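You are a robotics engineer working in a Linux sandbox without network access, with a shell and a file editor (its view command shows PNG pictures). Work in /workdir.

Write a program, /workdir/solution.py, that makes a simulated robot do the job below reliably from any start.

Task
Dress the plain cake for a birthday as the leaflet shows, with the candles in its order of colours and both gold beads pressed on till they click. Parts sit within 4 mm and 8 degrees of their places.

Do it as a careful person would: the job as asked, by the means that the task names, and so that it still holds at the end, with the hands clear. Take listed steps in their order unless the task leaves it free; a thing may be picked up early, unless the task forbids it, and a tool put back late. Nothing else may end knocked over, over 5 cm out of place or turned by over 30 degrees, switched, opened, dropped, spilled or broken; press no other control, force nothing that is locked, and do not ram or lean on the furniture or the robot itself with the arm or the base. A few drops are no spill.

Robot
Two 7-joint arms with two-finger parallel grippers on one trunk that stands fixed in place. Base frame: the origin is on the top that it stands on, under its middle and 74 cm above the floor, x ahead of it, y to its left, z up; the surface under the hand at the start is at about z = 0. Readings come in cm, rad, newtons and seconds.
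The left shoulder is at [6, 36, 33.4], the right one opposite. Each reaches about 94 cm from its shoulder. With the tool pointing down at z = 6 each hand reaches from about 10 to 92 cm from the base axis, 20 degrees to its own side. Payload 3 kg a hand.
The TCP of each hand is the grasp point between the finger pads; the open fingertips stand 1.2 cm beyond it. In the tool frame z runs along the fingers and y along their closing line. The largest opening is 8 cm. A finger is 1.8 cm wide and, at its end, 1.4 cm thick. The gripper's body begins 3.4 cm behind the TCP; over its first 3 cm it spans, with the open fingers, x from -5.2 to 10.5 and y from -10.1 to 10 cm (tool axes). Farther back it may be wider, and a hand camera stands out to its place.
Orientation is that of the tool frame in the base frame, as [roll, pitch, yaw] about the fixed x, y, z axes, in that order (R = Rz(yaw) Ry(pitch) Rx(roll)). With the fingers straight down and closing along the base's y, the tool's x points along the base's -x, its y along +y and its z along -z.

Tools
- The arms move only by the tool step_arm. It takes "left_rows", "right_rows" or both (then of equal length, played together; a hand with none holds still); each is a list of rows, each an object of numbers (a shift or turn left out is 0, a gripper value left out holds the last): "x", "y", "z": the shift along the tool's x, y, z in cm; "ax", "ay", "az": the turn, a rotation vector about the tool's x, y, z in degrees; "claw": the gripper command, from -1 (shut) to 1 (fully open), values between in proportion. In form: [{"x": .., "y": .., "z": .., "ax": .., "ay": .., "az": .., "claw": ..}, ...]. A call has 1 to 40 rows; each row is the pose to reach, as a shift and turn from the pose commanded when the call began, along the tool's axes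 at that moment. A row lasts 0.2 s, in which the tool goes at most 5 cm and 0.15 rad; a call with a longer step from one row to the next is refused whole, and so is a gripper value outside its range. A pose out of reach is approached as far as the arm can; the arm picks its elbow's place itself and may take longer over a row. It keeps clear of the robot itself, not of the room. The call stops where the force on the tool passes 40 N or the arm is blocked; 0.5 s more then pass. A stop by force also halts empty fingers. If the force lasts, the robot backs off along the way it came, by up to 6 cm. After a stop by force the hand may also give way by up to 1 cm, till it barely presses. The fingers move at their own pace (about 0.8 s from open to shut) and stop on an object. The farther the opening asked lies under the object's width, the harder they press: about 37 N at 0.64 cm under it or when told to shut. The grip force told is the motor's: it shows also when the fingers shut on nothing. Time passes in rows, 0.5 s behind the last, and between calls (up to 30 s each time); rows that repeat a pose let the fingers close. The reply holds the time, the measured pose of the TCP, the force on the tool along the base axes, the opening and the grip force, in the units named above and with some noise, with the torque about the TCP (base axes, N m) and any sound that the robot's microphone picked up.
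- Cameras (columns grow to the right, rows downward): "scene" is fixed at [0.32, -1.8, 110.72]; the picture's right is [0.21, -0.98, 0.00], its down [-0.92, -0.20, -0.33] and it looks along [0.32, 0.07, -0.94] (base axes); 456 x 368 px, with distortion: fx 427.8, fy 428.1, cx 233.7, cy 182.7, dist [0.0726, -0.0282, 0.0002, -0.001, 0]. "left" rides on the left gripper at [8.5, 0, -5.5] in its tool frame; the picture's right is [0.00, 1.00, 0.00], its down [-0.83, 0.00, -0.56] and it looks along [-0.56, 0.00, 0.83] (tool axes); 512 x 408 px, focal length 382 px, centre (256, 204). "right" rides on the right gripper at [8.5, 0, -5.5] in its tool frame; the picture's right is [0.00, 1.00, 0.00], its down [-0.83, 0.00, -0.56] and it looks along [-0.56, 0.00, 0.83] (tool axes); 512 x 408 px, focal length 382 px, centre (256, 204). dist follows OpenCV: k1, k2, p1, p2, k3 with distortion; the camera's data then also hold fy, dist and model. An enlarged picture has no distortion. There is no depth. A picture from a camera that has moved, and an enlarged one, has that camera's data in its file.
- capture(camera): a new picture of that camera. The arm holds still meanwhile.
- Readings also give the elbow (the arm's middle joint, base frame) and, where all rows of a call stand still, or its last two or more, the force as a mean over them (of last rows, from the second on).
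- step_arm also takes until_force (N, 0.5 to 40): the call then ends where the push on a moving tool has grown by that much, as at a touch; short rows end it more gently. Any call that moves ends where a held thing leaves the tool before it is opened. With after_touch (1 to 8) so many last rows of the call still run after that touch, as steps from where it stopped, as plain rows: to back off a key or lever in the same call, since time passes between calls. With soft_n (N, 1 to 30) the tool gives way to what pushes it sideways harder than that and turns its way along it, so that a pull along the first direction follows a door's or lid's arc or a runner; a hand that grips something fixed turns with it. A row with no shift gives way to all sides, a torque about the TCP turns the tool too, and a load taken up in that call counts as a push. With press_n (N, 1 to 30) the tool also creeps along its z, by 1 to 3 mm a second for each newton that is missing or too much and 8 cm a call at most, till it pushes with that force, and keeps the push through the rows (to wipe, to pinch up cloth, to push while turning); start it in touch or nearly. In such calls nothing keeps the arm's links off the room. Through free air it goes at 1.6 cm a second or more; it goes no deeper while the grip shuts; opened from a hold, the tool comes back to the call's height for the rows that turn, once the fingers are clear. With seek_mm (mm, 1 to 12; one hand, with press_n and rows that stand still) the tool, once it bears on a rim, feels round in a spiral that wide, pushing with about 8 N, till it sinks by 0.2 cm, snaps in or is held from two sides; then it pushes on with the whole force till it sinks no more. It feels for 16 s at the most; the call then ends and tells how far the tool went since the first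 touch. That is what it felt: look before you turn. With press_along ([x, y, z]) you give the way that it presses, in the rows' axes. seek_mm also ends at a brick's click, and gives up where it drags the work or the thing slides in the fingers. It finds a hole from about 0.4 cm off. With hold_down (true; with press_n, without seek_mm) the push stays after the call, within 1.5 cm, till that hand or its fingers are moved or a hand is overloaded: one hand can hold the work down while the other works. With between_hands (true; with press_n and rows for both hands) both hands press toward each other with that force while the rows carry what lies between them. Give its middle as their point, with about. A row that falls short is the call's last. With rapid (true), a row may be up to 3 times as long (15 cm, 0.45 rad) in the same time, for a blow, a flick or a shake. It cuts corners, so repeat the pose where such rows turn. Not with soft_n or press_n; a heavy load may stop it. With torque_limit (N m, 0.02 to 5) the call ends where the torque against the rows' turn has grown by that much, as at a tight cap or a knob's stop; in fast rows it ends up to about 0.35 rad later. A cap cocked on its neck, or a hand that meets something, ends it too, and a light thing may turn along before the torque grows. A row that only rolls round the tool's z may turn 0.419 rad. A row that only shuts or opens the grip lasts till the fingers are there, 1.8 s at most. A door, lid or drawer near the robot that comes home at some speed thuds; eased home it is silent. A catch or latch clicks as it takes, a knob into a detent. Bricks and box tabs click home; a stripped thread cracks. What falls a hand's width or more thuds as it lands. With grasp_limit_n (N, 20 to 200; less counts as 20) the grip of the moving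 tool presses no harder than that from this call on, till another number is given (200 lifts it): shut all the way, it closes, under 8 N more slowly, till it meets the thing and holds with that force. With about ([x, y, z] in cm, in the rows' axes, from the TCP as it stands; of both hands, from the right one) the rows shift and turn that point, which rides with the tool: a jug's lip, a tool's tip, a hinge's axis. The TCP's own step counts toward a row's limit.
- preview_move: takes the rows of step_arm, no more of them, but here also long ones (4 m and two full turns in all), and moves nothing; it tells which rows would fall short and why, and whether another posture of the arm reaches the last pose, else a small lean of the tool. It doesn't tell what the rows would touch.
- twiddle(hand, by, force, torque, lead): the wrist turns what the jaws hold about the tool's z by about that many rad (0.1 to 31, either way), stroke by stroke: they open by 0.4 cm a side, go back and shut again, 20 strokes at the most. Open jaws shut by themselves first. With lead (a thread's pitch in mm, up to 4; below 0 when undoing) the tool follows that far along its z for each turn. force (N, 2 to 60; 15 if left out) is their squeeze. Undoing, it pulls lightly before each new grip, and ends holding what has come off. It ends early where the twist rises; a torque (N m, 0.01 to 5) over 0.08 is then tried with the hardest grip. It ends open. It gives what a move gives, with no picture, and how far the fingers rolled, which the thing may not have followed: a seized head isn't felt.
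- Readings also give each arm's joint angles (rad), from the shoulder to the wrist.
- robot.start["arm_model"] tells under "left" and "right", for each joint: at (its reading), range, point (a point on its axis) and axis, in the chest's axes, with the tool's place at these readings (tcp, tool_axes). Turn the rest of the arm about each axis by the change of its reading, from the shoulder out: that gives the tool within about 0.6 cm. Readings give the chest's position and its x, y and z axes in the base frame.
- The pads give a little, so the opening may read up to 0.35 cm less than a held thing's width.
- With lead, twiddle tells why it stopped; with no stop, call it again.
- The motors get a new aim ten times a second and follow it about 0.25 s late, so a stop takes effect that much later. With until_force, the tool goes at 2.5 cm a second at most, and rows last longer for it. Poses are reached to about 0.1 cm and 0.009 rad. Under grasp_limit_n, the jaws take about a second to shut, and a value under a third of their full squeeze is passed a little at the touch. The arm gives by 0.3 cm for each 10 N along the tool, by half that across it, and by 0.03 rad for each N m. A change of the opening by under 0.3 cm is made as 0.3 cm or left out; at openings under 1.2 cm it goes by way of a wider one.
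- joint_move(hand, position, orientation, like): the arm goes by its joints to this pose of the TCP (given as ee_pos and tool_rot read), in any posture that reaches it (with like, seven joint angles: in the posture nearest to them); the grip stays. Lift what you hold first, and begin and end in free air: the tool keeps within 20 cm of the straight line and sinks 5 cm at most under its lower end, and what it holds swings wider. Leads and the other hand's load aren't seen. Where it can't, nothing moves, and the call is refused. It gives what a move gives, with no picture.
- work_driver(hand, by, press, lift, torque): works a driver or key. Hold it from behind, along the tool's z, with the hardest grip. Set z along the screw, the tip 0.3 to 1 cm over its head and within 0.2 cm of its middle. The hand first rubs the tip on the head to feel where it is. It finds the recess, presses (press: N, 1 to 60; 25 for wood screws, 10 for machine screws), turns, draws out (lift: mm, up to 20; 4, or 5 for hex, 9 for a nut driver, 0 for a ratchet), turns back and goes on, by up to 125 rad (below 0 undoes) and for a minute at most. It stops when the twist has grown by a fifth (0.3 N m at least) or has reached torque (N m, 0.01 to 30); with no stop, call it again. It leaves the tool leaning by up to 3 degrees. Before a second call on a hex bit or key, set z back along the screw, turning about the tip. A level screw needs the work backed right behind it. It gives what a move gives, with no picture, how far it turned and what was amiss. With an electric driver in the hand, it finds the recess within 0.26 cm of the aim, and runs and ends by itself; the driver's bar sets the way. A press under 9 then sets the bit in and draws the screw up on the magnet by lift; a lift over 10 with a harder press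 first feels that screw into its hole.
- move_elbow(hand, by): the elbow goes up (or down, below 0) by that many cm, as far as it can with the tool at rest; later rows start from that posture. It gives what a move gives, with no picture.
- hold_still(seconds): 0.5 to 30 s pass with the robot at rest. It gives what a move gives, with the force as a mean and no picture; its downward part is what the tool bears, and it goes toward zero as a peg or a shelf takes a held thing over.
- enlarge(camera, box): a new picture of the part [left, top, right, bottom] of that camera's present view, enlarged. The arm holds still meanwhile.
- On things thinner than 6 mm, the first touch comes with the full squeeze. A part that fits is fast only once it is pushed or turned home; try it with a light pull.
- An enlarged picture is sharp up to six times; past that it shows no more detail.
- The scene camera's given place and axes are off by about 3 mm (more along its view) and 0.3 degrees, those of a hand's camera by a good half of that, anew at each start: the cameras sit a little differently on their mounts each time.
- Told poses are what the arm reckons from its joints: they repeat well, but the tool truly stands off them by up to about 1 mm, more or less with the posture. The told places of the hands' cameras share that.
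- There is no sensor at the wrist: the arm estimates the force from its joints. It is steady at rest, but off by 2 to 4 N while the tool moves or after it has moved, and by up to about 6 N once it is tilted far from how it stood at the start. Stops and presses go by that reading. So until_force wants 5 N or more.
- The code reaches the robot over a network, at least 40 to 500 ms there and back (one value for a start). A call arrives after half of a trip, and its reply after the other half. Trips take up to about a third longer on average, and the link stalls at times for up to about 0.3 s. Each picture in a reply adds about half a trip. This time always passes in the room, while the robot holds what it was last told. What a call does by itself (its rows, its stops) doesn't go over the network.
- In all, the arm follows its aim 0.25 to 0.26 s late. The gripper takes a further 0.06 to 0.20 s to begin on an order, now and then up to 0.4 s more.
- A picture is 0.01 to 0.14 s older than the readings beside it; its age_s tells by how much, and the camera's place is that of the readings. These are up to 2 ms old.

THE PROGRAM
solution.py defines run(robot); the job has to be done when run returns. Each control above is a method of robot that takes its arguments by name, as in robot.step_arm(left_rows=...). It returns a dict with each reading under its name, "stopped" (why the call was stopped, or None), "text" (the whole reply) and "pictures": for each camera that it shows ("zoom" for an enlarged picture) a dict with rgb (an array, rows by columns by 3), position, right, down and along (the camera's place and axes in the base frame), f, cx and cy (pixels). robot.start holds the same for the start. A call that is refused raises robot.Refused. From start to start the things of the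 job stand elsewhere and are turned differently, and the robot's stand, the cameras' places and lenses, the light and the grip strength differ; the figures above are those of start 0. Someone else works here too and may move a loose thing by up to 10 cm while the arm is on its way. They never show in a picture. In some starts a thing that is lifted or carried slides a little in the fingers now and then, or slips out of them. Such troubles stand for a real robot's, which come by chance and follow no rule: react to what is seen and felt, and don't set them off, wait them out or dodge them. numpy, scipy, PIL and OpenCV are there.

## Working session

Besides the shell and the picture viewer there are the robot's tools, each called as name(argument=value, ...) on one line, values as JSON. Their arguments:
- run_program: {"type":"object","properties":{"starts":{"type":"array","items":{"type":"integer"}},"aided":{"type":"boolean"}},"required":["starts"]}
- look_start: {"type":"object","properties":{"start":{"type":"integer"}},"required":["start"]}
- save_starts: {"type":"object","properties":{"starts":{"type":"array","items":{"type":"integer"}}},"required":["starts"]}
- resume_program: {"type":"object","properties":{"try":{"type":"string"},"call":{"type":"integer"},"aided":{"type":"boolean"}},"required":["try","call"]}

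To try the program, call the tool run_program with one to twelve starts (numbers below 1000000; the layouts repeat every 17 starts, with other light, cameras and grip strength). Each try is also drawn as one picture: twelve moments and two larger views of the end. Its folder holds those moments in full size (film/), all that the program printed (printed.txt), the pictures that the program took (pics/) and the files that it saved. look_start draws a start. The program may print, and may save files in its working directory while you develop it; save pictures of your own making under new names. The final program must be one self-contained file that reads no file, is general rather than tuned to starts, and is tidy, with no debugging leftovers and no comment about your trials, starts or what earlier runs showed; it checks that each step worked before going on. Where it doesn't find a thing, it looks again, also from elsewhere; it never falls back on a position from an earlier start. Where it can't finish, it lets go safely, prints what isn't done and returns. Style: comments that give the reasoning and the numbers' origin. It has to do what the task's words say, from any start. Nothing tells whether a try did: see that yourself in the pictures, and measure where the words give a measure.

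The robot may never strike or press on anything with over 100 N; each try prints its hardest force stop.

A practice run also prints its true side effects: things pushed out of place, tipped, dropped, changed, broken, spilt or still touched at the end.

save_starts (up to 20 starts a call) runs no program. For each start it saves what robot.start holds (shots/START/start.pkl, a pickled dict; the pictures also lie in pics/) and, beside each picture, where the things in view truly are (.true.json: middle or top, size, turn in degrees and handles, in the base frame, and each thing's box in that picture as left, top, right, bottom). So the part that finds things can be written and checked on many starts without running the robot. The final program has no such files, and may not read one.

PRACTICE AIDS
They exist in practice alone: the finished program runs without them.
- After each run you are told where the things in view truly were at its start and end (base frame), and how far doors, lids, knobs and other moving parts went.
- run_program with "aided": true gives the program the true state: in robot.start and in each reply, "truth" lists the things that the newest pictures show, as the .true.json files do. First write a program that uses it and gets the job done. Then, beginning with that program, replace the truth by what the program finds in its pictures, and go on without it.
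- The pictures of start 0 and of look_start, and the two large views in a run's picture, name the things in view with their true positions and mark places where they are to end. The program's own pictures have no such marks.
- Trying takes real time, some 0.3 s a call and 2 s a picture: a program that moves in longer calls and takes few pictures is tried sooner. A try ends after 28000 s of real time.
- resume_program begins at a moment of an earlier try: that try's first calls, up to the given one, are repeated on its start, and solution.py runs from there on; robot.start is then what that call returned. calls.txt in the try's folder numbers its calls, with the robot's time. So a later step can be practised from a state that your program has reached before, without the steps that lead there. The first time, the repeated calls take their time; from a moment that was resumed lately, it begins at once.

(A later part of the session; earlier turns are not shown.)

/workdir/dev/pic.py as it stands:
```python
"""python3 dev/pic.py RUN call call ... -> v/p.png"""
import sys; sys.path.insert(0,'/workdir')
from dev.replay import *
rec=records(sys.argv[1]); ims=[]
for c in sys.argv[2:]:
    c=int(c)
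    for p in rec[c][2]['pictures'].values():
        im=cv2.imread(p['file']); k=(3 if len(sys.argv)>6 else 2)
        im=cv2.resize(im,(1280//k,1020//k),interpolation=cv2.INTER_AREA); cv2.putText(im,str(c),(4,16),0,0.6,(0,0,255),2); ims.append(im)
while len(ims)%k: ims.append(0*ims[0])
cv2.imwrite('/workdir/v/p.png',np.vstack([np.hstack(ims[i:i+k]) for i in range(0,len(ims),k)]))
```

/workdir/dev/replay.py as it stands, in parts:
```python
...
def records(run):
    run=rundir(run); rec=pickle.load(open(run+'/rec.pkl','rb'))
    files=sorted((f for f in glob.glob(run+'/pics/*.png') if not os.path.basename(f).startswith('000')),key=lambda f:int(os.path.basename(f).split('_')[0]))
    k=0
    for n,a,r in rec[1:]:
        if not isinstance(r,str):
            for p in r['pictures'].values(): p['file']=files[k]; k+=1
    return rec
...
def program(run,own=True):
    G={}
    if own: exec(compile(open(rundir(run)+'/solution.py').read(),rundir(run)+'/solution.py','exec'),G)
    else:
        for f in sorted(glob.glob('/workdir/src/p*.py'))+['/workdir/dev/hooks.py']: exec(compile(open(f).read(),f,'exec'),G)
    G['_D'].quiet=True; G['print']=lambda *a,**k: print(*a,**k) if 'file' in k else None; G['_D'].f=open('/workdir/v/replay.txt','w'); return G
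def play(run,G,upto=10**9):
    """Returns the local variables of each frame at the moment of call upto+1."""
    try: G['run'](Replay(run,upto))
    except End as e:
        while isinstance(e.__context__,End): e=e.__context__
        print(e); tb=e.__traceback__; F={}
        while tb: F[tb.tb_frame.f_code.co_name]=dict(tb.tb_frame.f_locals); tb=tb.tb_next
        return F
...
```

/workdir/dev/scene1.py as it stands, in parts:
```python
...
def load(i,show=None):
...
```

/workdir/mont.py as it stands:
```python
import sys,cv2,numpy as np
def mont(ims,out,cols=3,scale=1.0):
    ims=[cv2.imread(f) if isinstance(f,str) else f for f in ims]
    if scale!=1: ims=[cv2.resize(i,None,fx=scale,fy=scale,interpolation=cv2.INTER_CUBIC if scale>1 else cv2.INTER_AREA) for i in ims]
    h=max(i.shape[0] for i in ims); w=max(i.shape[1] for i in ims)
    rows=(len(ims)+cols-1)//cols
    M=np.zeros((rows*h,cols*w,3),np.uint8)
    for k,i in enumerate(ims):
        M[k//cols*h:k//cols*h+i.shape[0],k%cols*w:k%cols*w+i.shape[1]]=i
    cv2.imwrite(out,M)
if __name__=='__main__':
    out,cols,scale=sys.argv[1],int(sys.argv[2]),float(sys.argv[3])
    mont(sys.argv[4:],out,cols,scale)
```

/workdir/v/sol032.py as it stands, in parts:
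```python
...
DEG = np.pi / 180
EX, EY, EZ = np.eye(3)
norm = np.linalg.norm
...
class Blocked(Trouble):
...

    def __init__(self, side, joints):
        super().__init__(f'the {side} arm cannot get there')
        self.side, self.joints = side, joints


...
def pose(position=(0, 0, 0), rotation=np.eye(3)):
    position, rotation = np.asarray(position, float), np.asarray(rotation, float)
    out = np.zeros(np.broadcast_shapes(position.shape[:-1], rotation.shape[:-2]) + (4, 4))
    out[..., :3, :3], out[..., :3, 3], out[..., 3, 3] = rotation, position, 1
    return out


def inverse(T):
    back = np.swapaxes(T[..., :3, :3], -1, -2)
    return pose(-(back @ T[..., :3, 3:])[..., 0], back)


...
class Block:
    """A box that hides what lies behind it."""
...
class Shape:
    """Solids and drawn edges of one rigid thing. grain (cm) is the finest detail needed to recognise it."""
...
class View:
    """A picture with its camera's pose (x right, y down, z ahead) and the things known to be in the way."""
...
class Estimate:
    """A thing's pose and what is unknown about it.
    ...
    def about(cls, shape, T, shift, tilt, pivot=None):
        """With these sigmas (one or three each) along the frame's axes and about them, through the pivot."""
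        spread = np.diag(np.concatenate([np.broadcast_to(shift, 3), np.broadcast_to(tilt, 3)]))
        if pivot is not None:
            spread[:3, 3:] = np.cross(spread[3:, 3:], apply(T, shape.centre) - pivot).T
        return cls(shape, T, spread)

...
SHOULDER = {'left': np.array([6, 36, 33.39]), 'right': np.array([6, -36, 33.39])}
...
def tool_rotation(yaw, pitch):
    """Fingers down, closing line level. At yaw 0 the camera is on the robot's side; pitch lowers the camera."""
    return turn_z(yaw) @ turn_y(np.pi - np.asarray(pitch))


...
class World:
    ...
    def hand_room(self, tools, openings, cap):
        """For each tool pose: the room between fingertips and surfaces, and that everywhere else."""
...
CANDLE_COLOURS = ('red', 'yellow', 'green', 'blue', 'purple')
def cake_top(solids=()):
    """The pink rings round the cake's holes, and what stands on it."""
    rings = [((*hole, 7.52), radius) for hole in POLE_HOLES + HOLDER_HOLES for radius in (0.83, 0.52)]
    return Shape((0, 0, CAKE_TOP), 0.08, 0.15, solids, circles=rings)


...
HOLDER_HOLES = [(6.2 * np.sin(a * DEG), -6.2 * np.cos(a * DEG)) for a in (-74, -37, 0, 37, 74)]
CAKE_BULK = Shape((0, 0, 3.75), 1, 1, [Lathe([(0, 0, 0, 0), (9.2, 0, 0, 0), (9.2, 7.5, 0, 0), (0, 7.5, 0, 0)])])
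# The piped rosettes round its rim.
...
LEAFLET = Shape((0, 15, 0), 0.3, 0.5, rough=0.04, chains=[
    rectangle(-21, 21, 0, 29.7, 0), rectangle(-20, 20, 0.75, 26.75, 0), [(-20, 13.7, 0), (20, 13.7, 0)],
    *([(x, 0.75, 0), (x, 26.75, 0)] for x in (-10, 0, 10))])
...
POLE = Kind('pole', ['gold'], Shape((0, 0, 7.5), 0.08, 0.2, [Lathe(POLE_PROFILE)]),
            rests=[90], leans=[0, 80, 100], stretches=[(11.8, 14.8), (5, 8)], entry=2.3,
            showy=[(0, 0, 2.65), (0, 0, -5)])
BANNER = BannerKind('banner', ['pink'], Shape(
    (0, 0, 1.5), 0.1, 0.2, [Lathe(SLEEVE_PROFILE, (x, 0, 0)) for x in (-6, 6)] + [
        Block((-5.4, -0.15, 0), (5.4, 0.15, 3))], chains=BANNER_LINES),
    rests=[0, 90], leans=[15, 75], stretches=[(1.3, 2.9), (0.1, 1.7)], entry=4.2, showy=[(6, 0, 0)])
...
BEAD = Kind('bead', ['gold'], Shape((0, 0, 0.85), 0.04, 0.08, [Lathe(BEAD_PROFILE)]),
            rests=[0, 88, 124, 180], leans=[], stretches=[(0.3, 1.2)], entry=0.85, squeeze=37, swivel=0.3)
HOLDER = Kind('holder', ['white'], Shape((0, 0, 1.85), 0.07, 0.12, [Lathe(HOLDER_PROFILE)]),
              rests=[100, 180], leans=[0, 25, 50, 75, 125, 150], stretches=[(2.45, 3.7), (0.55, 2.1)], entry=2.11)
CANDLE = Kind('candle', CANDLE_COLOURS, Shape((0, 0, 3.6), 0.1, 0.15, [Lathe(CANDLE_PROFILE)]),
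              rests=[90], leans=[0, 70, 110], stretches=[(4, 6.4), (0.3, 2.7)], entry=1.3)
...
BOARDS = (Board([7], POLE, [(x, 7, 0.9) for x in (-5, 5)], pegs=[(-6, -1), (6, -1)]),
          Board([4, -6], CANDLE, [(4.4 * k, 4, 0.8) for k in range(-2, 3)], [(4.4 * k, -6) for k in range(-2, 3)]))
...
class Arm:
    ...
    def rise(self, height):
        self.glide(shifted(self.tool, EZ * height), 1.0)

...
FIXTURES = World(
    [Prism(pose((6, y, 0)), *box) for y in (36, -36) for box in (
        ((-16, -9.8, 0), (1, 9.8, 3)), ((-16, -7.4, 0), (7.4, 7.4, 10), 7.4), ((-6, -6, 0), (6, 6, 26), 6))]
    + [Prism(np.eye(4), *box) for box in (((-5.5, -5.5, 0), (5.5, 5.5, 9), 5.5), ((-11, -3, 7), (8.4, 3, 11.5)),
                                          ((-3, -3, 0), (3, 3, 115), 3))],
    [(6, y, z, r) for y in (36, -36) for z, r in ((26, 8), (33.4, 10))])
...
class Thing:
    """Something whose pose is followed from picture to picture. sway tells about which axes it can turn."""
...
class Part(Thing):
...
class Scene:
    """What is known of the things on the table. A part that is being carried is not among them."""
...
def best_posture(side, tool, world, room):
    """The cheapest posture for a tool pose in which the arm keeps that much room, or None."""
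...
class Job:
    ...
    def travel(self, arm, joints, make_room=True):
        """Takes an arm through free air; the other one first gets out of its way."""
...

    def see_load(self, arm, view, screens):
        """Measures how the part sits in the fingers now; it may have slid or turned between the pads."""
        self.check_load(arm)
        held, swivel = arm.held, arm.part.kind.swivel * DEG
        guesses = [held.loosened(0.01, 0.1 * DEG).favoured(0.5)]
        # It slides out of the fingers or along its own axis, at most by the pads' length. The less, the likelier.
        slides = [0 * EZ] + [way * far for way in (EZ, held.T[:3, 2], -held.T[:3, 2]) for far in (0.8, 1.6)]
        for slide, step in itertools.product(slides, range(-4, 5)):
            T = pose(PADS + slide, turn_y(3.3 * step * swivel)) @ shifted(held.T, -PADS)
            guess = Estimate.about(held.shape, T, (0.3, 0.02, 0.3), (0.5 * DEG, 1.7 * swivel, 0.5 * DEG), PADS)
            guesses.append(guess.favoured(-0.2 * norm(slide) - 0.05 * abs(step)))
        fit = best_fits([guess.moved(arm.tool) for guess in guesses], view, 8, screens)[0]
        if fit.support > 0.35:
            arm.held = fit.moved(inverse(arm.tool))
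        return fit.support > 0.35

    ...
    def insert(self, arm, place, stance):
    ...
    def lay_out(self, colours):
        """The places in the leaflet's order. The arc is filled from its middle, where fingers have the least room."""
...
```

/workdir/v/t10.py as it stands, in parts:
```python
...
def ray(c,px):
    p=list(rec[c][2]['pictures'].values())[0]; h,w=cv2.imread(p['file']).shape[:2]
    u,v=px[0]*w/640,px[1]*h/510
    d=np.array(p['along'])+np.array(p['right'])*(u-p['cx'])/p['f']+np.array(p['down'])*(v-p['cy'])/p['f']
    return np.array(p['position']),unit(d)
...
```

View /workdir/v/p.png

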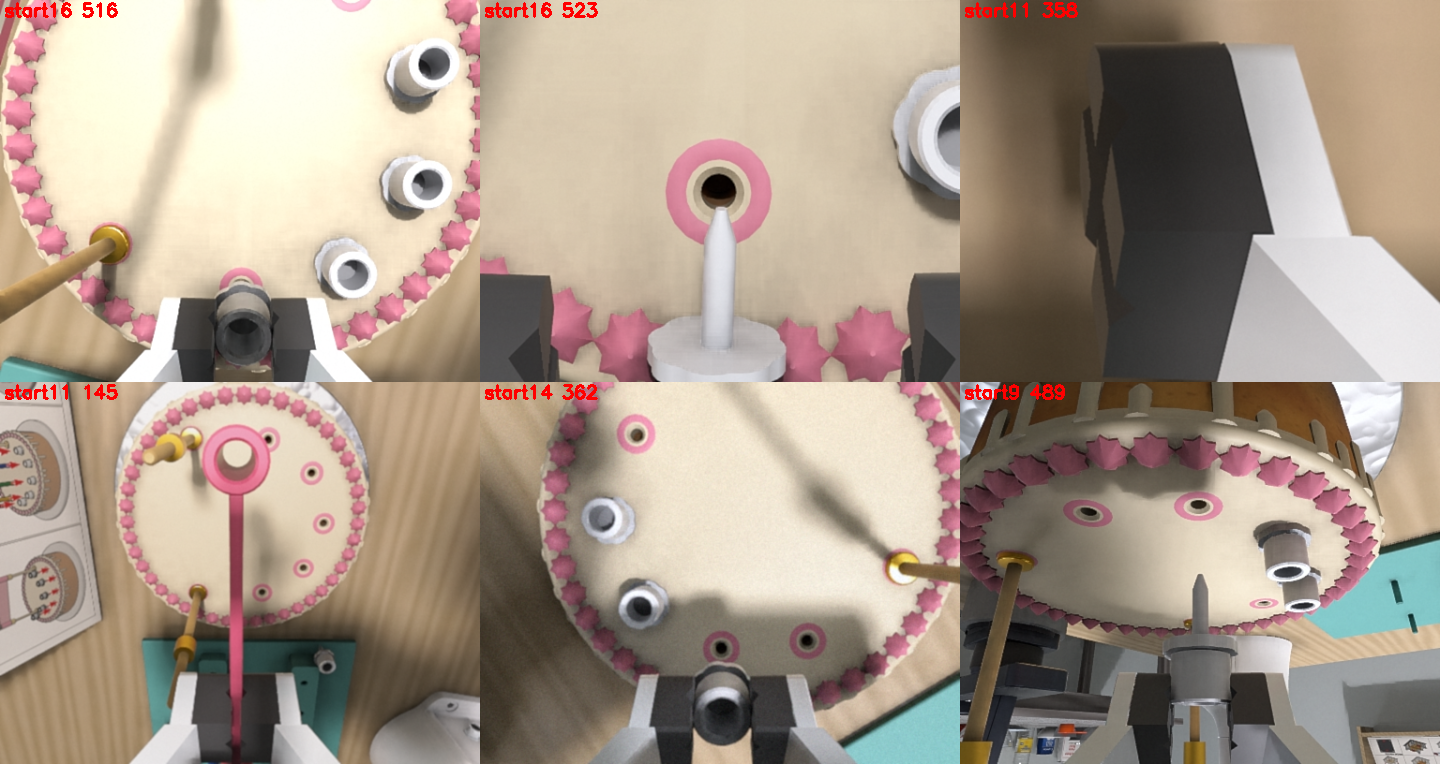

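```bash
cd /workdir; cat > dev/gather.py <<'E'
"""python3 dev/gather.py RUN... : replays runs with their own program, saves plain cases to data/C<run>.pkl"""
import sys; sys.path.insert(0,'/workdir')
from dev.replay import *
def gather(run):
    G=program(run,True); D=G['_D']; out=[]; rec=records(run); job=[None]
    KN={id(G[k].shape):k for k in ('POLE','BANNER','BEAD','HOLDER','CANDLE')}
    def sh(s):
        if id(s) in KN: return KN[id(s)]
        for i,b in enumerate(G['BOARDS']):
            if s is b.shape: return i
        for k in ('TRAY','CAKE_BULK'):
            if s is G[k]: return k
        return [(b.low,b.high) for b in s.solids]
    scr=lambda l:[(sh(s),T) for s,T in l]
    def vw(v):
        n=D.n
        while not (not isinstance(rec[n][2],str) and rec[n][2]['pictures']): n-=1
        return dict(file=list(rec[n][2]['pictures'].values())[0]['file'],camera=v.camera,f=v.f,middle=v.middle,screens=scr(v.screens))
    def scene():
        j=job[0]; sc=j.scene
        return dict(leaflet=sc.leaflet.T,cake=sc.cake.estimate.T,tray=sc.tray,boards={G['BOARDS'].index(b):T for b,T in sc.boards.items()},
          parts=[(p.kind.name,p.colour,p.estimate.T,p.racked,p.place.name if p.place else None,p.origin,p.crowded,p.failures) for p in sc.parts],barred=list(sc.barred),
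          arms={s:dict(joints=a.joints,opening=a.opening,tool=a.tool,part=a.part and (a.part.kind.name,a.part.colour,a.part.origin,a.part.crowded),grip=a.part and tuple(a.grip),held=a.part and a.held.T) for s,a in j.arms.items()})
    def wrap(cls,name,f):
        f0=getattr(cls,name); setattr(cls,name,lambda *a,**k:f(f0,*a,**k))
    def init(f0,s,robot): job[0]=s; f0(s,robot)
    wrap(G['Job'],'__init__',init)
    def shut(f0,s,part,grip):
        f0(s,part,grip); out.append(dict(what='shut',n=D.n,side=s.side,kind=part.kind.name,held=s.held.T,spread=s.held.spread,tool=s.tool,opening=s.opening,width=grip.width,rough=grip.rough))
    wrap(G['Arm'],'shut_on',shut)
    def see(f0,s,arm,view,screens):
        c=dict(what='load',n=D.n,side=arm.side,kind=arm.part.kind.name,prior=(arm.held.T,arm.held.spread),tool=arm.tool,view=vw(view),screens=scr(screens),truth=D.truth)
        r=f0(s,arm,view,screens); c['after']=arm.held.T; out.append(c); return r
    wrap(G['Job'],'see_load',see)
    def follow(f0,s,view,screens,*a,**k):
        c=dict(what='follow',n=D.n,kind=getattr(getattr(s,'kind',0),'name','cake'),prior=(s.estimate.T,s.estimate.spread),eye=s.eye,view=vw(view),screens=scr(screens),truth=D.truth,stray=a[0] if a else None,caller=sys._getframe(2).f_code.co_name)
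        r=f0(s,view,screens,*a,**k); c['after']=s.estimate.T; c['ok']=r; out.append(c); return r
    wrap(G['Thing'],'follow',follow)
    def sits(f0,s,view,part,place):
        c=dict(what='sits',n=D.n,place=place.name,view=vw(view),scene=scene(),truth=D.truth,caller=sys._getframe(3).f_code.co_name)
        c['ok']=r=f0(s,view,part,place); out.append(c); return r
    wrap(G['Job'],'sits',sits)
    def picking(f0,s):
        out.append(dict(what='picking',n=D.n,scene=scene(),part=s.scene.parts.index(s.part),goal=s.goal,shunned=list(s.shunned),truth=D.truth))
        c=out[-1]; r=f0(s); c['plan']=r and (r[0],r[1].held,r[2].tool); return r
    wrap(G['Planner'],'picking',picking)
    def advance(f0,s,place):
        if any(a.part for a in s.arms.values()): out.append(dict(what='advance',n=D.n,scene=scene(),place=place.name,shunned=list(s.shunned)))
        return f0(s,place)
    wrap(G['Job'],'advance',advance)
    play(run,G); pickle.dump(out,open('/workdir/data/C%s.pkl'%run,'wb')); print(run,len(out),D.n,len(rec)-1,flush=True)
for r in sys.argv[1:]:
    try: gather(r)
    except Exception as e: print(r,'failed',repr(e))
E
cat > dev/cases.py <<'E'
from lib import *
import glob,types
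KINDS={k.name:k for k in (POLE,BANNER,BEAD,HOLDER,CANDLE)}
def cases(pattern='*',what=None):
    for f in sorted(glob.glob('/workdir/data/C%s.pkl'%pattern)):
        for c in pickle.load(open(f,'rb')):
            c['run']=f.split('/C')[-1][:-4]
            if what is None or c['what'] in what: yield c
def case(run,what,n): return next(c for c in cases(run,[what]) if c['n']>=n)
def shape_of(k):
    if isinstance(k,int): return BOARDS[k].shape
    if isinstance(k,str): return globals()[k].shape if k.lower() in KINDS else globals()[k]
    return Shape((0,0,-5),1,1,[Block(*b) for b in k])
def screens_of(l): return [(shape_of(k),T) for k,T in l]
def view_of(v): return View(cv2.imread(v['file'])[:,:,::-1].copy(),v['camera'],v['f'],v['middle'],screens_of(v['screens']))
def job_of(d):
    sc=Scene((0.3,-1.8,110.7)); sc.leaflet=Estimate.about(LEAFLET,d['leaflet'],.1,.01); sc.cake=Thing(Estimate.about(cake_top(),d['cake'],.05,.005),EZ); sc.tray=d['tray']
    sc.boards={BOARDS[i]:T for i,T in d['boards'].items()}; sc.barred=[b for b in d['barred'] if isinstance(b,tuple) and np.shape(b[1])==(7,)]
    job=Job.__new__(Job); job.scene=sc; job.lay_out(CANDLE_COLOURS); job.shunned=[]
    for k,c,T,r,pl,origin,crowded,failures in d['parts']:
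        p=Part(KINDS[k],c,Estimate.about(KINDS[k].shape,T,.05,.01),r); p.origin,p.crowded,p.failures=origin,crowded,failures; sc.parts.append(p)
        for q in job.places:
            if q.name==pl: q.part,p.place=p,q
    return job
def nearest(truth,c): return min((t for t in truth if 'centre' in t),key=lambda t:norm(np.array(t['centre'])-c))
E
(OMP_NUM_THREADS=1 python3 dev/gather.py 032_start9 032_start10 032_start11 032_start14 032_start2 030_start5 030_start1 030_start3 029_start0 029_start12 > v/g1.txt 2>&1 &
OMP_NUM_THREADS=1 python3 dev/gather.py 032_start15 032_start16 032_start4 032_start13 030_start6 030_start7 030_start8 030_start2 029_start7 > v/g2.txt 2>&1 &) ; sleep 5; awk '/===== holder 5/{f=1} f' runs/032_start14/log.txt | grep -v -e examine -e go_look -e "follow cake"| sed 's/  */ /g' | cut -c1-150 | sed -n 6,40p
```

```text
 503 783 61 follow holder True d [ 0.08 0.02 -0.01] [ 25.15 -44.08 1.12] t100 s0.85 e6.8 err [0.05 0.02 0.02] t100
 505 786 61 follow holder True d [-0.02 0.01 -0.02] [ 25.13 -44.08 1.09] t100 s0.87 e7.3 err [ 0.03 0.02 -0.01] t100
 507 790 61 shut_on -> 0.40 of 0.48
 510 794 61 hand_over right
 517 806 62 see_load -> True s0.73 d[-0.07 -0.01 -0. ] a1.9 err [ 0.03 -0.01 0.08] t77
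 518 806 62 follow holder True d [-0.05 -0.01 -0.02] [43.67 1.58 49.75] t77 s0.79 e7.1 err [-0.03 -0.02 0.05] t77
 520 809 62 follow holder True d [0.01 0. 0.01] [43.68 1.59 49.76] t77 s0.77 e6.7 err [-0.02 -0.01 0.06] t77
 522 813 62 shut_on -> 1.55 of 1.64
 527 822 62 insert left [26.1 -6.8 9.5] p30 y-104
 530 827 62 see_load -> True s0.59 d[-1. 0.02 0.33] a10.7 err [-0.2 -0.71 -0.69] t0
 533 834 63 see_load -> True s0.57 d[-0.95 0.01 0.27] a11.2 err [-0.16 -0.51 -0.69] t11
 535 840 63 push_home -> (np.True_, array([-0.06, -0.36, 0.53]), array([-1.4, -2.4, 17.7]))
 539 846 63 follow holder True d [ 0.03 0.14 -0.19] [26.07 -6.6 7.08] t0 s0.80 e3.7 err ?
 539 846 63 sits -> ('holder 5', np.True_, '[26.07 -6.6 7.08] t0 s0.80 e3.7', array([ 0.03, 0.14, -0.19]), 'err ?')
 539 846 63 fill ===== green candle
 539 846 63 pick candle
 539 846 64 picking -> left [38.6 17.6 6.8] p10 y-59 held [-0.9 0. 6.02] a10 rise [0. 0. 5.5]
 545 855 64 follow candle True d [-0.02 -0. -0.01] [38.48 17.72 4.31] t0 s0.69 e2.2 err [-0.02 0.02 -0.09] t0
 547 858 64 follow candle True d [ 0. -0.01 0.03] [38.48 17.71 4.34] t0 s0.77 e3.6 err [-0.02 0.01 -0.06] t0
 549 863 64 shut_on -> 1.01 of 0.94
 552 867 64 insert left [21.1 -1.2 13.9] p10 y6
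 557 874 65 see_load -> True s0.80 d[0.01 0. 0.01] a0.2 err [ 0.02 0.04 -0.07] t0
 557 874 65 follow holder True d [-0.02 -0.03 -0. ] [20.91 -1.32 7.27] t0 s0.63 e3.6 err [ 0.01 -0.02 -0.03] t0
 560 878 65 see_load -> True s0.81 d[0.02 0. 0.02] a0.2 err [-0.01 -0. -0. ] t0
 562 884 65 push_home -> (np.True_, array([-0.07, 0.04, 0.07]), array([ 2. , -1.6, 1.3]))
 566 888 65 follow candle True d [ 0.01 0.03 -0.04] [20.92 -1.3 11.38] t0 s0.72 e3.2 err [ 0.02 0. -0.02] t0
 566 888 65 sits -> ('green candle', np.True_, '[20.92 -1.3 11.38] t0 s0.72 e3.2', array([ 0.01, 0.03, -0.04]), 'err [ 0.02 0. -0.02] t0')
 566 888 65 fill ===== yellow candle
 566 888 65 pick candle
 566 888 66 picking -> left [38.8 35.5 7.4] p21 y36 held [-2.08 0. 6.39] a20 rise [0. 0. 2.5]
 571 896 66 follow candle True d [-0.04 -0.03 0. ] [38.5 35.32 4.32] t1 s0.71 e2.4 err [-0. 0.02 -0.08] t0
 573 898 66 follow candle True d [-0.01 -0. 0.01] [38.49 35.32 4.33] t0 s0.76 e2.9 err [-0.01 0.02 -0.07] t0
 575 902 66 shut_on -> 0.90 of 0.94
 578 906 66 insert left [21.7 2.5 14.5] p20 y-134
 583 914 67 see_load -> True s0.79 d[-0.02 0. -0.03] a0.4 err [-0.04 -0.04 -0.13] t0
```

```bash
cd /workdir; awk '/===== bead on the right/{f=1} f' runs/032_start4/log.txt | grep -v -e examine -e go_look -e "study" -e "pick bead" | sed 's/  */ /g' | cut -c1-210 | head -44; cat v/g1.txt v/g2.txt
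```

```text
 211 297 32 fill ===== bead on the right pole
 219 308 33 picking -> left [ 10.3 -25.3 2. ] p40 y30 held [-1.18 0. 1.57] a40 rise [0.93 2.32 2.5 ]
 222 315 35 REFUSED joint_move it found no way there; nothing moved
 224 317 35 REFUSED joint_move it found no way there; nothing moved
 225 317 35 REFUSED joint_move it found no way there; nothing moved
 226 322 35 TROUBLE in pick the left arm cannot get there
 233 333 36 picking -> left [ 10.1 -25.5 2. ] p30 y-118 held [1.08 0. 1.65] a30 rise [0. 0. 8.5]
 235 337 37 REFUSED joint_move it found no way there; nothing moved
 239 344 37 follow bead True d [0.03 0.05 0. ] [ 10.2 -25.34 0.85] t2 s0.64 e1.2 err [-0. -0.14 -0.05] t0
 241 346 37 TROUBLE in pick the left hand fell short
 249 359 39 picking -> left [ 10.1 -25.4 2. ] p30 y-147 held [1.08 0. 1.65] a30 rise [0.9 2.33 2.5 ]
 251 363 39 REFUSED joint_move it found no way there; nothing moved
 254 369 39 follow bead True d [-0.03 0.05 -0.02] [ 10.12 -25.33 0.83] t0 s0.63 e1.9 err [-0.08 -0.13 -0.07] t0
 256 371 39 TROUBLE in pick the left hand fell short
 263 380 41 picking -> left [ 10.3 -25.3 2. ] p40 y33 held [-1.18 0. 1.57] a40 rise [0.93 2.32 2.5 ]
 263 380 42 TROUBLE in pick the left arm has no free way
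 269 389 44 picking -> left [ 10.1 -25.5 2. ] p30 y-148 held [1.08 0. 1.65] a30 rise [0.9 2.33 2.5 ]
 272 395 44 REFUSED joint_move it found no way there; nothing moved
 275 401 45 follow bead True d [-0.04 0.09 -0.05] [ 10.12 -25.34 0.8 ] t0 s0.64 e1.8 err [-0.08 -0.14 -0.1 ] t0
 277 404 45 TROUBLE in pick the left hand fell short
 284 412 47 picking -> left [ 10.5 -25.3 1.7] p20 y-151 held [0.26 0. 1.7 ] a20 rise [1.34 3.23 3.5 ]
 287 419 48 REFUSED joint_move it found no way there; nothing moved
 289 422 48 REFUSED joint_move it found no way there; nothing moved
 291 423 48 REFUSED joint_move it found no way there; nothing moved
 293 424 48 REFUSED joint_move it found no way there; nothing moved
 297 430 48 follow bead True d [-0.02 0.12 -0.08] [ 10.14 -25.33 0.77] t0 s0.60 e1.6 err [-0.06 -0.13 -0.13] t0
 299 433 48 TROUBLE in pick the left hand fell short
 307 443 50 picking -> left [ 10.1 -25.4 2. ] p30 y-144 held [1.08 0. 1.65] a30 rise [0.9 2.33 2.5 ]
 311 450 50 follow bead True d [-0.03 0.05 -0.02] [ 10.15 -25.34 0.83] t0 s0.68 e2.1 err [-0.05 -0.14 -0.07] t0
 313 452 50 TROUBLE in pick the left hand fell short
 320 462 52 picking -> left [ 10.1 -25.5 2. ] p30 y-119 held [1.08 0. 1.65] a30 rise [0. 0. 8.5]
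 322 465 52 REFUSED joint_move it found no way there; nothing moved
 323 468 52 TROUBLE in pick the left arm cannot get there
 329 475 54 picking -> left [ 10.1 -25.5 2. ] p30 y-149 held [1.08 0. 1.65] a30 rise [1.27 3.26 3.5 ]
 335 487 55 REFUSED joint_move it found no way there; nothing moved
 338 495 55 follow bead True d [-0.06 0.1 -0.03] [ 10.11 -25.35 0.82] t0 s0.66 e2.0 err [-0.09 -0.15 -0.08] t0
 340 498 55 TROUBLE in pick the left hand fell short
 347 507 57 picking -> left [ 10.1 -25.4 2. ] p30 y-151 held [1.08 0. 1.65] a30 rise [1.26 3.27 3.5 ]
 351 515 58 REFUSED joint_move it found no way there; nothing moved
 353 516 58 REFUSED joint_move it found no way there; nothing moved
 356 522 58 follow bead True d [-0.03 0.07 -0.03] [ 10.13 -25.33 0.82] t0 s0.64 e1.9 err [-0.07 -0.13 -0.08] t0
 358 525 58 TROUBLE in pick the left hand fell short
 365 534 60 picking -> left [ 10.1 -25.4 2. ] p30 y-152 held [1.08 0. 1.65] a30 rise [1.26 3.27 3.5 ]
 369 542 61 REFUSED joint_move it found no way there; nothing moved
```

```bash
cd /workdir; cat > v/t11.py <<'E'
import sys; sys.path.insert(0,'/workdir'); sys.path.insert(0,'/workdir/dev')
from lib import *
from dev.replay import records
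rec=records('032_start4')
for c in (226,241,256,277,299,313):
    for i in (c-1,c):
        n,a,r=rec[i]
        if n=='step_arm' and not isinstance(r,str):
            rows=a.get('left_rows'); print(i,{k:round(v,1) for k,v in rows[-1].items()},r['left_ee_pos'],np.round(r['left_joint angles'],2)); print('   ',[l for l in r['text'].split('\n') if not re.match(r'(left_|right_|time|chest|truth)',l)][:3])
E
python3 v/t11.py | cut -c1-420; python3 dev/pic.py 032_start4 213 219 239 254
```

```text
226 {'x': -1.0, 'y': 4.3, 'z': 5.2, 'ax': -8.6, 'ay': 0.7, 'az': 7.8} [16.05, -23.92, 11.01] [0.82 0.54 0.55 2.13 0.92 0.38 1.13]
    ["left joints allow a turn about the tool's z of: [6.283, -0.349]"]
240 {'x': 4.4, 'y': -0.9, 'z': 8.5, 'ax': 2.1, 'ay': 1.3, 'az': 0.3} [11.13, -25.37, 11.9] [ 0.86  0.54  0.63  2.24  0.36  0.03 -1.03]
    ["left hand out of reach, approached as far as the arm can: row 1 (row 1: the arm would meet the robot's body; short by 0.8 cm and 0.0 rad)", "left joints allow a turn about the tool's z of: [0.0, 0.0]"]
241 {'x': -0.0, 'y': -0.0, 'z': -0.1, 'ax': 0.0, 'ay': 0.0, 'az': 0.0} [11.12, -25.35, 12.0] [ 0.86  0.54  0.63  2.24  0.36  0.04 -1.03]
    ["left joints allow a turn about the tool's z of: [0.0, 0.0]"]
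255 {'x': -0.4, 'y': 1.4, 'z': 3.2, 'ax': -0.0, 'ay': -0.1, 'az': 0.1} [10.77, -23.67, 6.31] [ 0.92  0.64  0.54  2.12  0.6   0.32 -1.78]
    ["left hand out of reach, approached as far as the arm can: row 1 (row 1: the arm would meet the robot's body; short by 0.9 cm and 0.0 rad)", "left joints allow a turn about the tool's z of: [0.0, 0.0]"]
256 {'x': 0.1, 'y': -0.4, 'z': -0.8, 'ax': 0.0, 'ay': 0.0, 'az': 0.0} [11.02, -23.05, 6.94] [ 0.9   0.61  0.55  2.14  0.6   0.33 -1.78]
    ["left joints allow a turn about the tool's z of: [0.0, -0.175]"]
276 {'x': -0.3, 'y': 1.3, 'z': 3.2, 'ax': 0.1, 'ay': 0.1, 'az': -0.2} [10.77, -23.65, 6.42] [ 0.9   0.64  0.55  2.12  0.58  0.33 -1.79]
    ["left hand out of reach, approached as far as the arm can: row 1 (row 1: the arm would meet the robot's body; short by 1.0 cm and 0.0 rad)", "left joints allow a turn about the tool's z of: [0.0, 0.0]"]
277 {'x': 0.1, 'y': -0.3, 'z': -0.7, 'ax': 0.0, 'ay': 0.0, 'az': 0.0} [10.97, -23.17, 6.99] [ 0.89  0.62  0.56  2.14  0.58  0.34 -1.79]
    ["left joints allow a turn about the tool's z of: [0.0, -0.175]"]
298 {'x': -1.3, 'y': 2.0, 'z': 4.3, 'ax': -0.0, 'ay': -0.1, 'az': -0.2} [11.32, -23.06, 5.48] [ 1.23  0.58  0.22  2.09  0.53  0.41 -1.7 ]
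    ["left hand out of reach, approached as far as the arm can: row 2 (row 2: the arm would meet the robot's body; short by 1.6 cm and 0.0 rad)", "left joints allow a turn about the tool's z of: [0.0, 0.0]"]
299 {'x': 0.5, 'y': -0.8, 'z': -1.5, 'ax': 0.0, 'ay': 0.0, 'az': 0.0} [11.82, -21.94, 6.66] [ 1.21  0.53  0.23  2.14  0.54  0.42 -1.72]
    ["left joints allow a turn about the tool's z of: [0.0, -0.524]"]
312 {'x': -0.5, 'y': 1.3, 'z': 3.3, 'ax': -0.1, 'ay': 0.0, 'az': 0.2} [10.74, -23.64, 6.25] [ 0.91  0.64  0.55  2.13  0.62  0.29 -1.76]
    ["left hand out of reach, approached as far as the arm can: row 1 (row 1: the arm would meet the robot's body; short by 0.9 cm and 0.0 rad)", "left joints allow a turn about the tool's z of: [0.0, 0.0]"]
313 {'x': 0.2, 'y': -0.4, 'z': -0.9, 'ax': 0.0, 'ay': 0.0, 'az': 0.0} [11.01, -22.96, 7.02] [ 0.89  0.61  0.56  2.16  0.63  0.29 -1.77]
    ["left joints allow a turn about the tool's z of: [0.175, -0.175]"]
```

View /workdir/v/p.png

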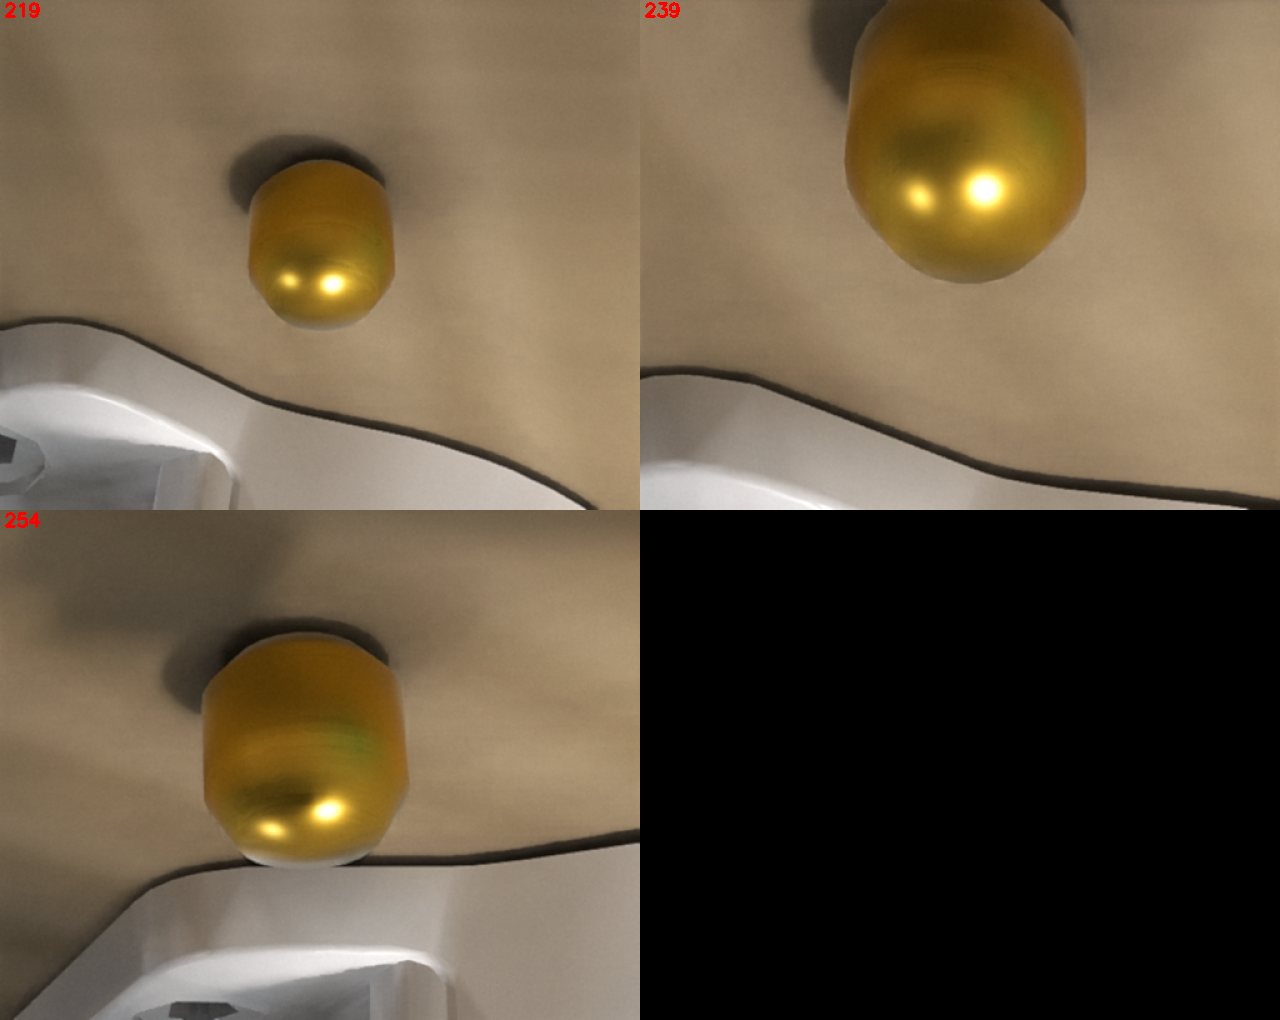

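```bash
cd /workdir; cat v/g1.txt v/g2.txt; pgrep -f gather.py | wc -l
```

```text
032_start9 288 896 896
032_start10 368 1160 1160
032_start11 344 1051 1051
032_start15 327 1298 1298
032_start16 283 923 923
2
```

```bash
cd /workdir; cat v/probeA.py | head -50; head -c 1500 runs/031_start4/printed.txt; grep -l preview runs/*/solution.py | head; cat build.py
```

```text
GOALS= [('left', [1.1, 0.468, 0.413, 1.999, -1.229, 2.041, -3.541]), ('left', [0.39, 0.1, 1.055, 2.13, -0.187, 1.199, -3.125]), ('left', [1.045, 0.551, 0.496, 2.083, -1.203, 2.233, -3.552]), ('right', [1.03, 0.621, 0.262, 1.758, -0.171, 0.743, -1.169]), ('right', [1.024, 0.588, 0.287, 1.678, -0.167, 0.87, -1.383]), ('right', [1.087, 0.76, 0.245, 1.6, -0.227, 0.807, -1.81]), ('left', [0.962, 0.164, 0.317, 2.089, -0.007, 0.885, 0.529]), ('right', [1.109, 0.55, 0.168, 1.767, -0.253, 0.815, 1.424]), ('right', [1.111, 0.55, 0.167, 1.767, -0.252, 0.815, 1.424]), ('right', [1.142, 0.778, 0.121, 1.581, 0.381, 0.786, 1.464]), ('right', [0.83, 0.857, 0.539, 1.588, -0.332, 0.759, -0.967]), ('right', [0.993, 0.757, 0.313, 1.699, 0.182, 0.561, -1.197]), ('right', [1.183, 0.813, 0.069, 1.489, 0.385, 0.925, -1.886]), ('left', [0.922, 0.556, 0.587, 2.227, 0.322, 0.024, -0.929]), ('left', [1.037, 0.64, 0.523, 2.158, 0.696, -0.021, -1.274]), ('left', [0.715, 0.201, 0.739, 2.158, -0.441, 0.934, -0.301]), ('left', [0.576, 0.522, 0.822, 2.081, -0.565, 0.63, -0.165]), ('left', [0.11, 0.481, 1.342, 2.184, -0.603, 0.774, -0.067]), ('right', [1.03, 0.404, 0.343, 2.206, -0.491, 0.669, -0.795]), ('right', [0.783, 0.481, 0.593, 2.151, -0.576, 0.782, -0.393]), ('right', [0.32, 0.824, 1.113, 2.099, -1.036, 1.067, -0.125]), ('left', [0.477, -0.069, 0.743, 2.341, -0.998, -0.215, 0.319]), ('left', [1.041, 0.435, 0.335, 2.174, -0.359,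 0.74, -0.263]), ('left', [1.092, 0.355, 0.289, 2.204, -0.356, 0.832, 0.151]), ('left', [1.129, 0.462, 0.278, 2.177, -0.43, 0.74, 0.411]), ('left', [0.792, 0.546, 0.617, 2.157, -0.666, 0.826, 0.564]), ('left', [0.576, 0.632, 0.818, 2.138, -0.731, 0.924, -0.037]), ('left', [0.5, 0.726, 0.931, 2.126, -0.929, 0.986, 0.718]), ('left', [1.079, 0.47, 0.327, 2.174, -0.462, 0.749, -2.71]), ('left', [0.748, 0.566, 0.663, 2.151, -0.701, 0.844, -2.557]), ('left', [0.625, -0.016, -1.35, 2.887, -1.633, -0.426, -0.341])]
def rows_to(arm,target,n=6):
    change = inverse(arm.tool) @ target
    move = np.concatenate([change[:3, 3], Rotation.from_matrix(change[:3, :3]).as_rotvec() / DEG])
    return [dict(zip(('x', 'y', 'z', 'ax', 'ay', 'az'), (move * i / n).tolist())) for i in range(1, n + 1)]
def probe(robot):
    job=Job(robot)
    for arm in job.arms.values(): arm.rise(14)
    for arm in job.arms.values(): job.travel(arm,parked_joints(arm.side),False)
    for s,q in GOALS:
        arm=job.arms[s]; T=forward(s,np.array(q))[0]
        r=robot.preview_move(**{s+'_rows':rows_to(arm,T)})
        _log(s,T[:3,3].round(0),r['text'].replace('\n',' | ')[:700])
runs/005_start0/solution.py
runs/031_start4/solution.py
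import sys,glob
s=''.join(open(f).read() for f in sorted(glob.glob('/workdir/src/p*.py')))
if 'dev' in sys.argv: s+='\n\n'+open('/workdir/dev/hooks.py').read()
for a in sys.argv[1:]:
    if a.endswith('.py'): s+='\n\n'+open(a).read()
compile(s,'solution.py','exec')
open('/workdir/solution.py','w').write(s); print(s.count('\n'),'lines')
```

```bash
cd /workdir; grep -v REFUSED runs/031_start4/log.txt | sed -n '1,3p;14,20p' | cut -c16-330; python3 - <<'E'
import sys; sys.path.insert(0,'/workdir/dev')
from lib import *
print(pickle.load(open('runs/032_start4/rec.pkl','rb'))[0][2]['arm_model']['right'])
E
```

```text
 left [31. -7. 27.] left hand would fall short: row 6 (row 6: the arm would meet the robot's body; short by 9.0 cm and 0.297 rad; no clear posture reaches the last pose from here; it does with the tool turned by [0.017, -0.035, -0.262] rad about the base axes)
 left [ 15. -13.  27.] left hand would fall short: row 6 (row 6: the arm would meet the robot's body; short by 11.3 cm and 0.227 rad; no clear posture reaches the last pose from here; it does with the tool turned by [-0.192, 0.175, 0.035] rad about the base axes)
 left [28. -2. 25.] left hand would fall short: row 6 (row 6: the arm would meet the robot's body; short by 7.0 cm and 0.262 rad; another posture of the arm reaches the last pose)
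 left [ 10. -26.  11.] every row is in reach
 left [ 10. -26.   7.] left hand would fall short: row 5, 6 (row 5: the arm would meet the robot's body; short by 8.4 cm and 0.244 rad; no clear posture reaches the last pose from here)
 left [ 16. -17.  22.] left hand would fall short: row 6 (row 6: the arm would meet the other arm; short by 0.8 cm and 0.017 rad; no clear posture reaches the last pose from here; it does with the tool turned by [0.105, 0.227, 0.035] rad about the base axes)
 left [ 17. -24.  16.] left hand would fall short: row 6 (row 6: the arm would meet the other arm; short by 0.7 cm and 0.017 rad; no clear posture reaches the last pose from here; it does with the tool turned by [0.087, 0.244, -0.035] rad about the base axes)
 left [ 15. -20.  24.] left hand would fall short: row 6 (row 6: the arm would meet the other arm; short by 1.4 cm and 0.035 rad; no clear posture reaches the last pose from here; it does with the tool turned by [-0.227, -0.122, 0.035] rad about the base axes)
 right [18. 16. 10.] every row is in reach
 right [18. 16. 10.] right hand would fall short: row 6 (row 6: the arm would meet the other arm; short by 0.7 cm and 0.017 rad; no clear posture reaches the last pose from here; it does with the tool turned by [0.14, -0.209, 0.052] rad about the base axes)
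{'at': [0.16336, 0.16266, 0.10472, 1.91498, -0.0192, 1.06535, 0.27611], 'range': [[-2.86234, 2.86234], [-1.72788, 1.72788], [-2.86234, 2.86234], [0.10472, 3.03687], [-2.86234, 2.86234], [-0.57596, 3.12414], [-3.64774, 2.07694]], 'point': [[6.0, -36.0, 0.0], [6.0, -36.0, 0.0], [11.05, -35.17, 31.19], [18.9, -33.0, 29.86], [55.1, -22.9, 18.47], [55.1, -22.9, 18.47], [63.57, -20.5, 7.76]], 'axis': [[0.0, 0.0, 1.0], [-0.1627, 0.9867, 0.0], [0.1598, 0.0263, 0.9868], [-0.2636, 0.9645, 0.0169], [0.8416, 0.2385, -0.4845], [-0.2726, 0.9621, 0.0002], [-0.0004, 0.0001, -1.0]], 'slides': [False, False, False, False, False, False, False], 'tcp': [63.56, -20.5, -2.24], 'tool_axes': [[-1.0, 0.0, 0.0004], [0.0, 1.0, 0.0001], [-0.0004, 0.0001, -1.0]]}
```

```bash
cd /workdir; cat > v/probeB.py <<'E'
def rows_to(arm,target,n=2):
    change = inverse(arm.tool) @ target
    move = np.concatenate([change[:3, 3], Rotation.from_matrix(change[:3, :3]).as_rotvec() / DEG])
    return [dict(zip(('x', 'y', 'z', 'ax', 'ay', 'az'), (move * i / n).tolist())) for i in range(1, n + 1)]
def probe(robot):
    job=Job(robot); out=[]
    for arm in job.arms.values(): arm.rise(14)
    for s in ('right','left'):
        arm=job.arms[s]
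        job.travel(arm,best_posture(s,pose((22,-17,24),tool_rotation(0,-0.2)),FIXTURES,1))
        for place in ((10.2,-25.2,1.5),(17,-32,1.5))[:1+(s=='right')]:
            for yaw in range(-180,180,20):
                for pitch in (-50,-35,-20,-5,10,25):
                    T=pose(place,tool_rotation(yaw*DEG,pitch*DEG))
                    if FIXTURES.hand_room(T[None],2.8,3).min()<-1.0 or FIXTURES.hand_room(T[None],2.8,3)[0,0]<=0: continue
                    r=robot.preview_move(**{s+'_rows':rows_to(arm,T)})
                    out.append((s,place,yaw,pitch,r['text']))
    _pickle.dump(out,open('probe.pkl','wb'))
E
python3 build.py dev v/probeB.py
```

```text
2501 lines
```

run_program(starts=[4], aided=true)

```text
start 4: the program ran to its end; ended at 11 s after 4 calls; force stops 0; side effects: none; picture: runs/033_start4/film.png
truly, at the start (base frame, cm): iced plain cake middle [22.0, -2.1, 3.8], turned -97.0 degrees; candle holder middle [28.2, 31.7, 1.9], turned 41.0 degrees; red candle middle [33.5, 22.1, 4.4], turned -90.0 degrees; candle holder middle [34.5, 42.2, 1.9], turned -125.0 degrees; yellow candle middle [33.5, 35.3, 4.4], turned -90.0 degrees; candle holder middle [28.7, 28.9, 1.9], turned -80.0 degrees; green candle middle [33.5, 17.7, 4.4], turned -90.0 degrees; blue candle middle [33.5, 26.5, 4.4], turned -90.0 degrees; purple candle middle [33.5, 30.9, 4.4], turned -90.0 degrees; banner pole middle [36.7, -28.8, 8.4], turned -88.0 degrees; banner pole middle [37.0, -38.8, 8.4], turned -88.0 degrees; birthday banner middle [22.9, -38.5, 2.3], turned -143.0 degrees; pole bead middle [27.2, -22.7, 1.7], turned -152.0 degrees; birthday cake leaflet middle [55.2, 6.5, 13.3], turned -87.0 degrees; candle board middle [29.5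, 26.5, 1.6], turned -90.0 degrees; checked tea towel middle [30.7, 52.4, 2.2], its own corners [[22.4, 59.6, 0.5], [22.4, 46.3, 0.5], [38.0, 45.6, 4.0], [35.0, 59.6, 0.6]], 21% lying open
truly, at the end (base frame, cm): iced plain cake middle [22.0, -2.1, 3.8], turned -97.0 degrees; candle holder middle [28.2, 31.7, 1.9], turned 41.0 degrees; red candle middle [33.5, 22.1, 4.4], turned -90.0 degrees; candle holder middle [34.5, 42.2, 1.9], turned -125.0 degrees; yellow candle middle [33.5, 35.3, 4.4], turned -90.0 degrees; candle holder middle [28.7, 28.9, 1.9], turned -80.0 degrees; green candle middle [33.5, 17.7, 4.4], turned -90.0 degrees; blue candle middle [33.5, 26.5, 4.4], turned -90.0 degrees; purple candle middle [33.5, 30.9, 4.4], turned -90.0 degrees; banner pole middle [36.7, -28.8, 8.4], turned -88.0 degrees; banner pole middle [37.0, -38.8, 8.4], turned -88.0 degrees; birthday banner middle [22.9, -38.5, 2.3], turned -143.0 degrees; pole bead middle [27.2, -22.7, 1.7], turned -152.0 degrees; checked tea towel middle [30.7, 52.4, 2.2], its own corners [[22.4, 59.6, 0.5], [22.4, 46.3, 0.5], [38.0, 45.6, 4.0], [35.0, 59.6, 0.6]], 21% lying open; small blue tray middle [30.5, 52.5, 2.0], turned -90.0 degrees
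^^^^^^^^^^^^^^^^^^^^^^^^^^^^^^^^^^^^^^^^^^^^^^^^^^^^
  File "solution.py", line 1888, in travel
    if apart(arm.side, arm.joints, joints) < 1:
       ~~~~~^^^^^^^^^^^^^^^^^^^^^^^^^^^^^^
  File "solution.py", line 534, in apart
    tools, balls = forward(side, np.array([a, b]))
                                 ~~~~~~~~^^^^^^^^
ValueError: setting an array element with a sequence. The requested array has an inhomogeneous shape after 1 dimensions. The detected shape was (2,) + inhomogeneous part.
```

```bash
cd /workdir; sed -i 's/pose((22,-17,24),tool_rotation(0,-0.2))/pose((30,-10,24),tool_rotation(0,-0.2))/' v/probeB.py; python3 build.py dev v/probeB.py; python3 -c "
import sys; sys.path.insert(0,'dev')
from lib import *
for s in SHOULDER: print(best_posture(s,pose((30,-10,24),tool_rotation(0,-0.2)),FIXTURES,1))"; cat v/g1.txt v/g2.txt | wc -l
```

```text
2501 lines
[0.428 0.099 0.621 2.205 0.141 0.961 0.963]
[ 0.529 -0.391  0.243  2.697  0.273  0.992  0.579]
8
```

run_program(starts=[13], aided=true)

```text
start 13: the program ran to its end; ended at 33 s after 194 calls; force stops 0; side effects: none; picture: runs/034_start13/film.png
truly, at the start (base frame, cm): iced plain cake middle [35.7, -0.8, 3.8], turned -90.0 degrees; banner pole middle [43.1, -26.0, 8.4], turned -102.0 degrees; banner pole middle [41.1, -35.8, 8.4], turned -102.0 degrees; birthday banner middle [36.8, -30.2, 2.3], turned -90.0 degrees; birthday cake leaflet middle [61.1, -1.3, 13.3], turned -90.0 degrees; candle board middle [34.7, 26.0, 1.6], turned -87.0 degrees; banner board middle [35.3, -29.5, 1.6], turned -102.0 degrees
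truly, at the end (base frame, cm): iced plain cake middle [35.7, -0.8, 3.8], turned -90.0 degrees; banner pole middle [43.1, -26.0, 8.4], turned -102.0 degrees; birthday banner middle [36.8, -30.2, 2.3], turned -90.0 degrees; pole bead middle [22.3, -20.3, 0.9], turned 68.0 degrees; banner board middle [35.3, -29.5, 1.6], turned -102.0 degrees; birthday cake leaflet middle [61.1, -1.3, 13.3], turned -90.0 degrees; checked tea towel middle [35.7, 52.4, 2.2], its own corners [[27.4, 59.6, 0.5], [27.4, 46.3, 0.5], [43.0, 45.6, 4.0], [40.0, 59.6, 0.6]], 21% lying open; small blue tray middle [35.5, 52.5, 2.0], turned -90.0 degrees; candle board middle [34.7, 26.0, 1.6], turned -87.0 degrees
in travel
    self.travel(other, parked_joints(other.side), make_room=False)
    ~~~~~~~~~~~^^^^^^^^^^^^^^^^^^^^^^^^^^^^^^^^^^^^^^^^^^^^^^^^^^^
  File "solution.py", line 1892, in travel
    for stop in Router(arm, joints, self.scene.world() + other.body()).stops():
                ~~~~~~~~~~~~~~~~~~~~~~~~~~~~~~~~~~~~~~~~~~~~~~~~~~~~~~~~~~~~^^
  File "solution.py", line 1519, in stops
    raise Trouble(f'the {self.arm.side} arm has no free way')
<run_path>.Trouble: the right arm has no free way
```

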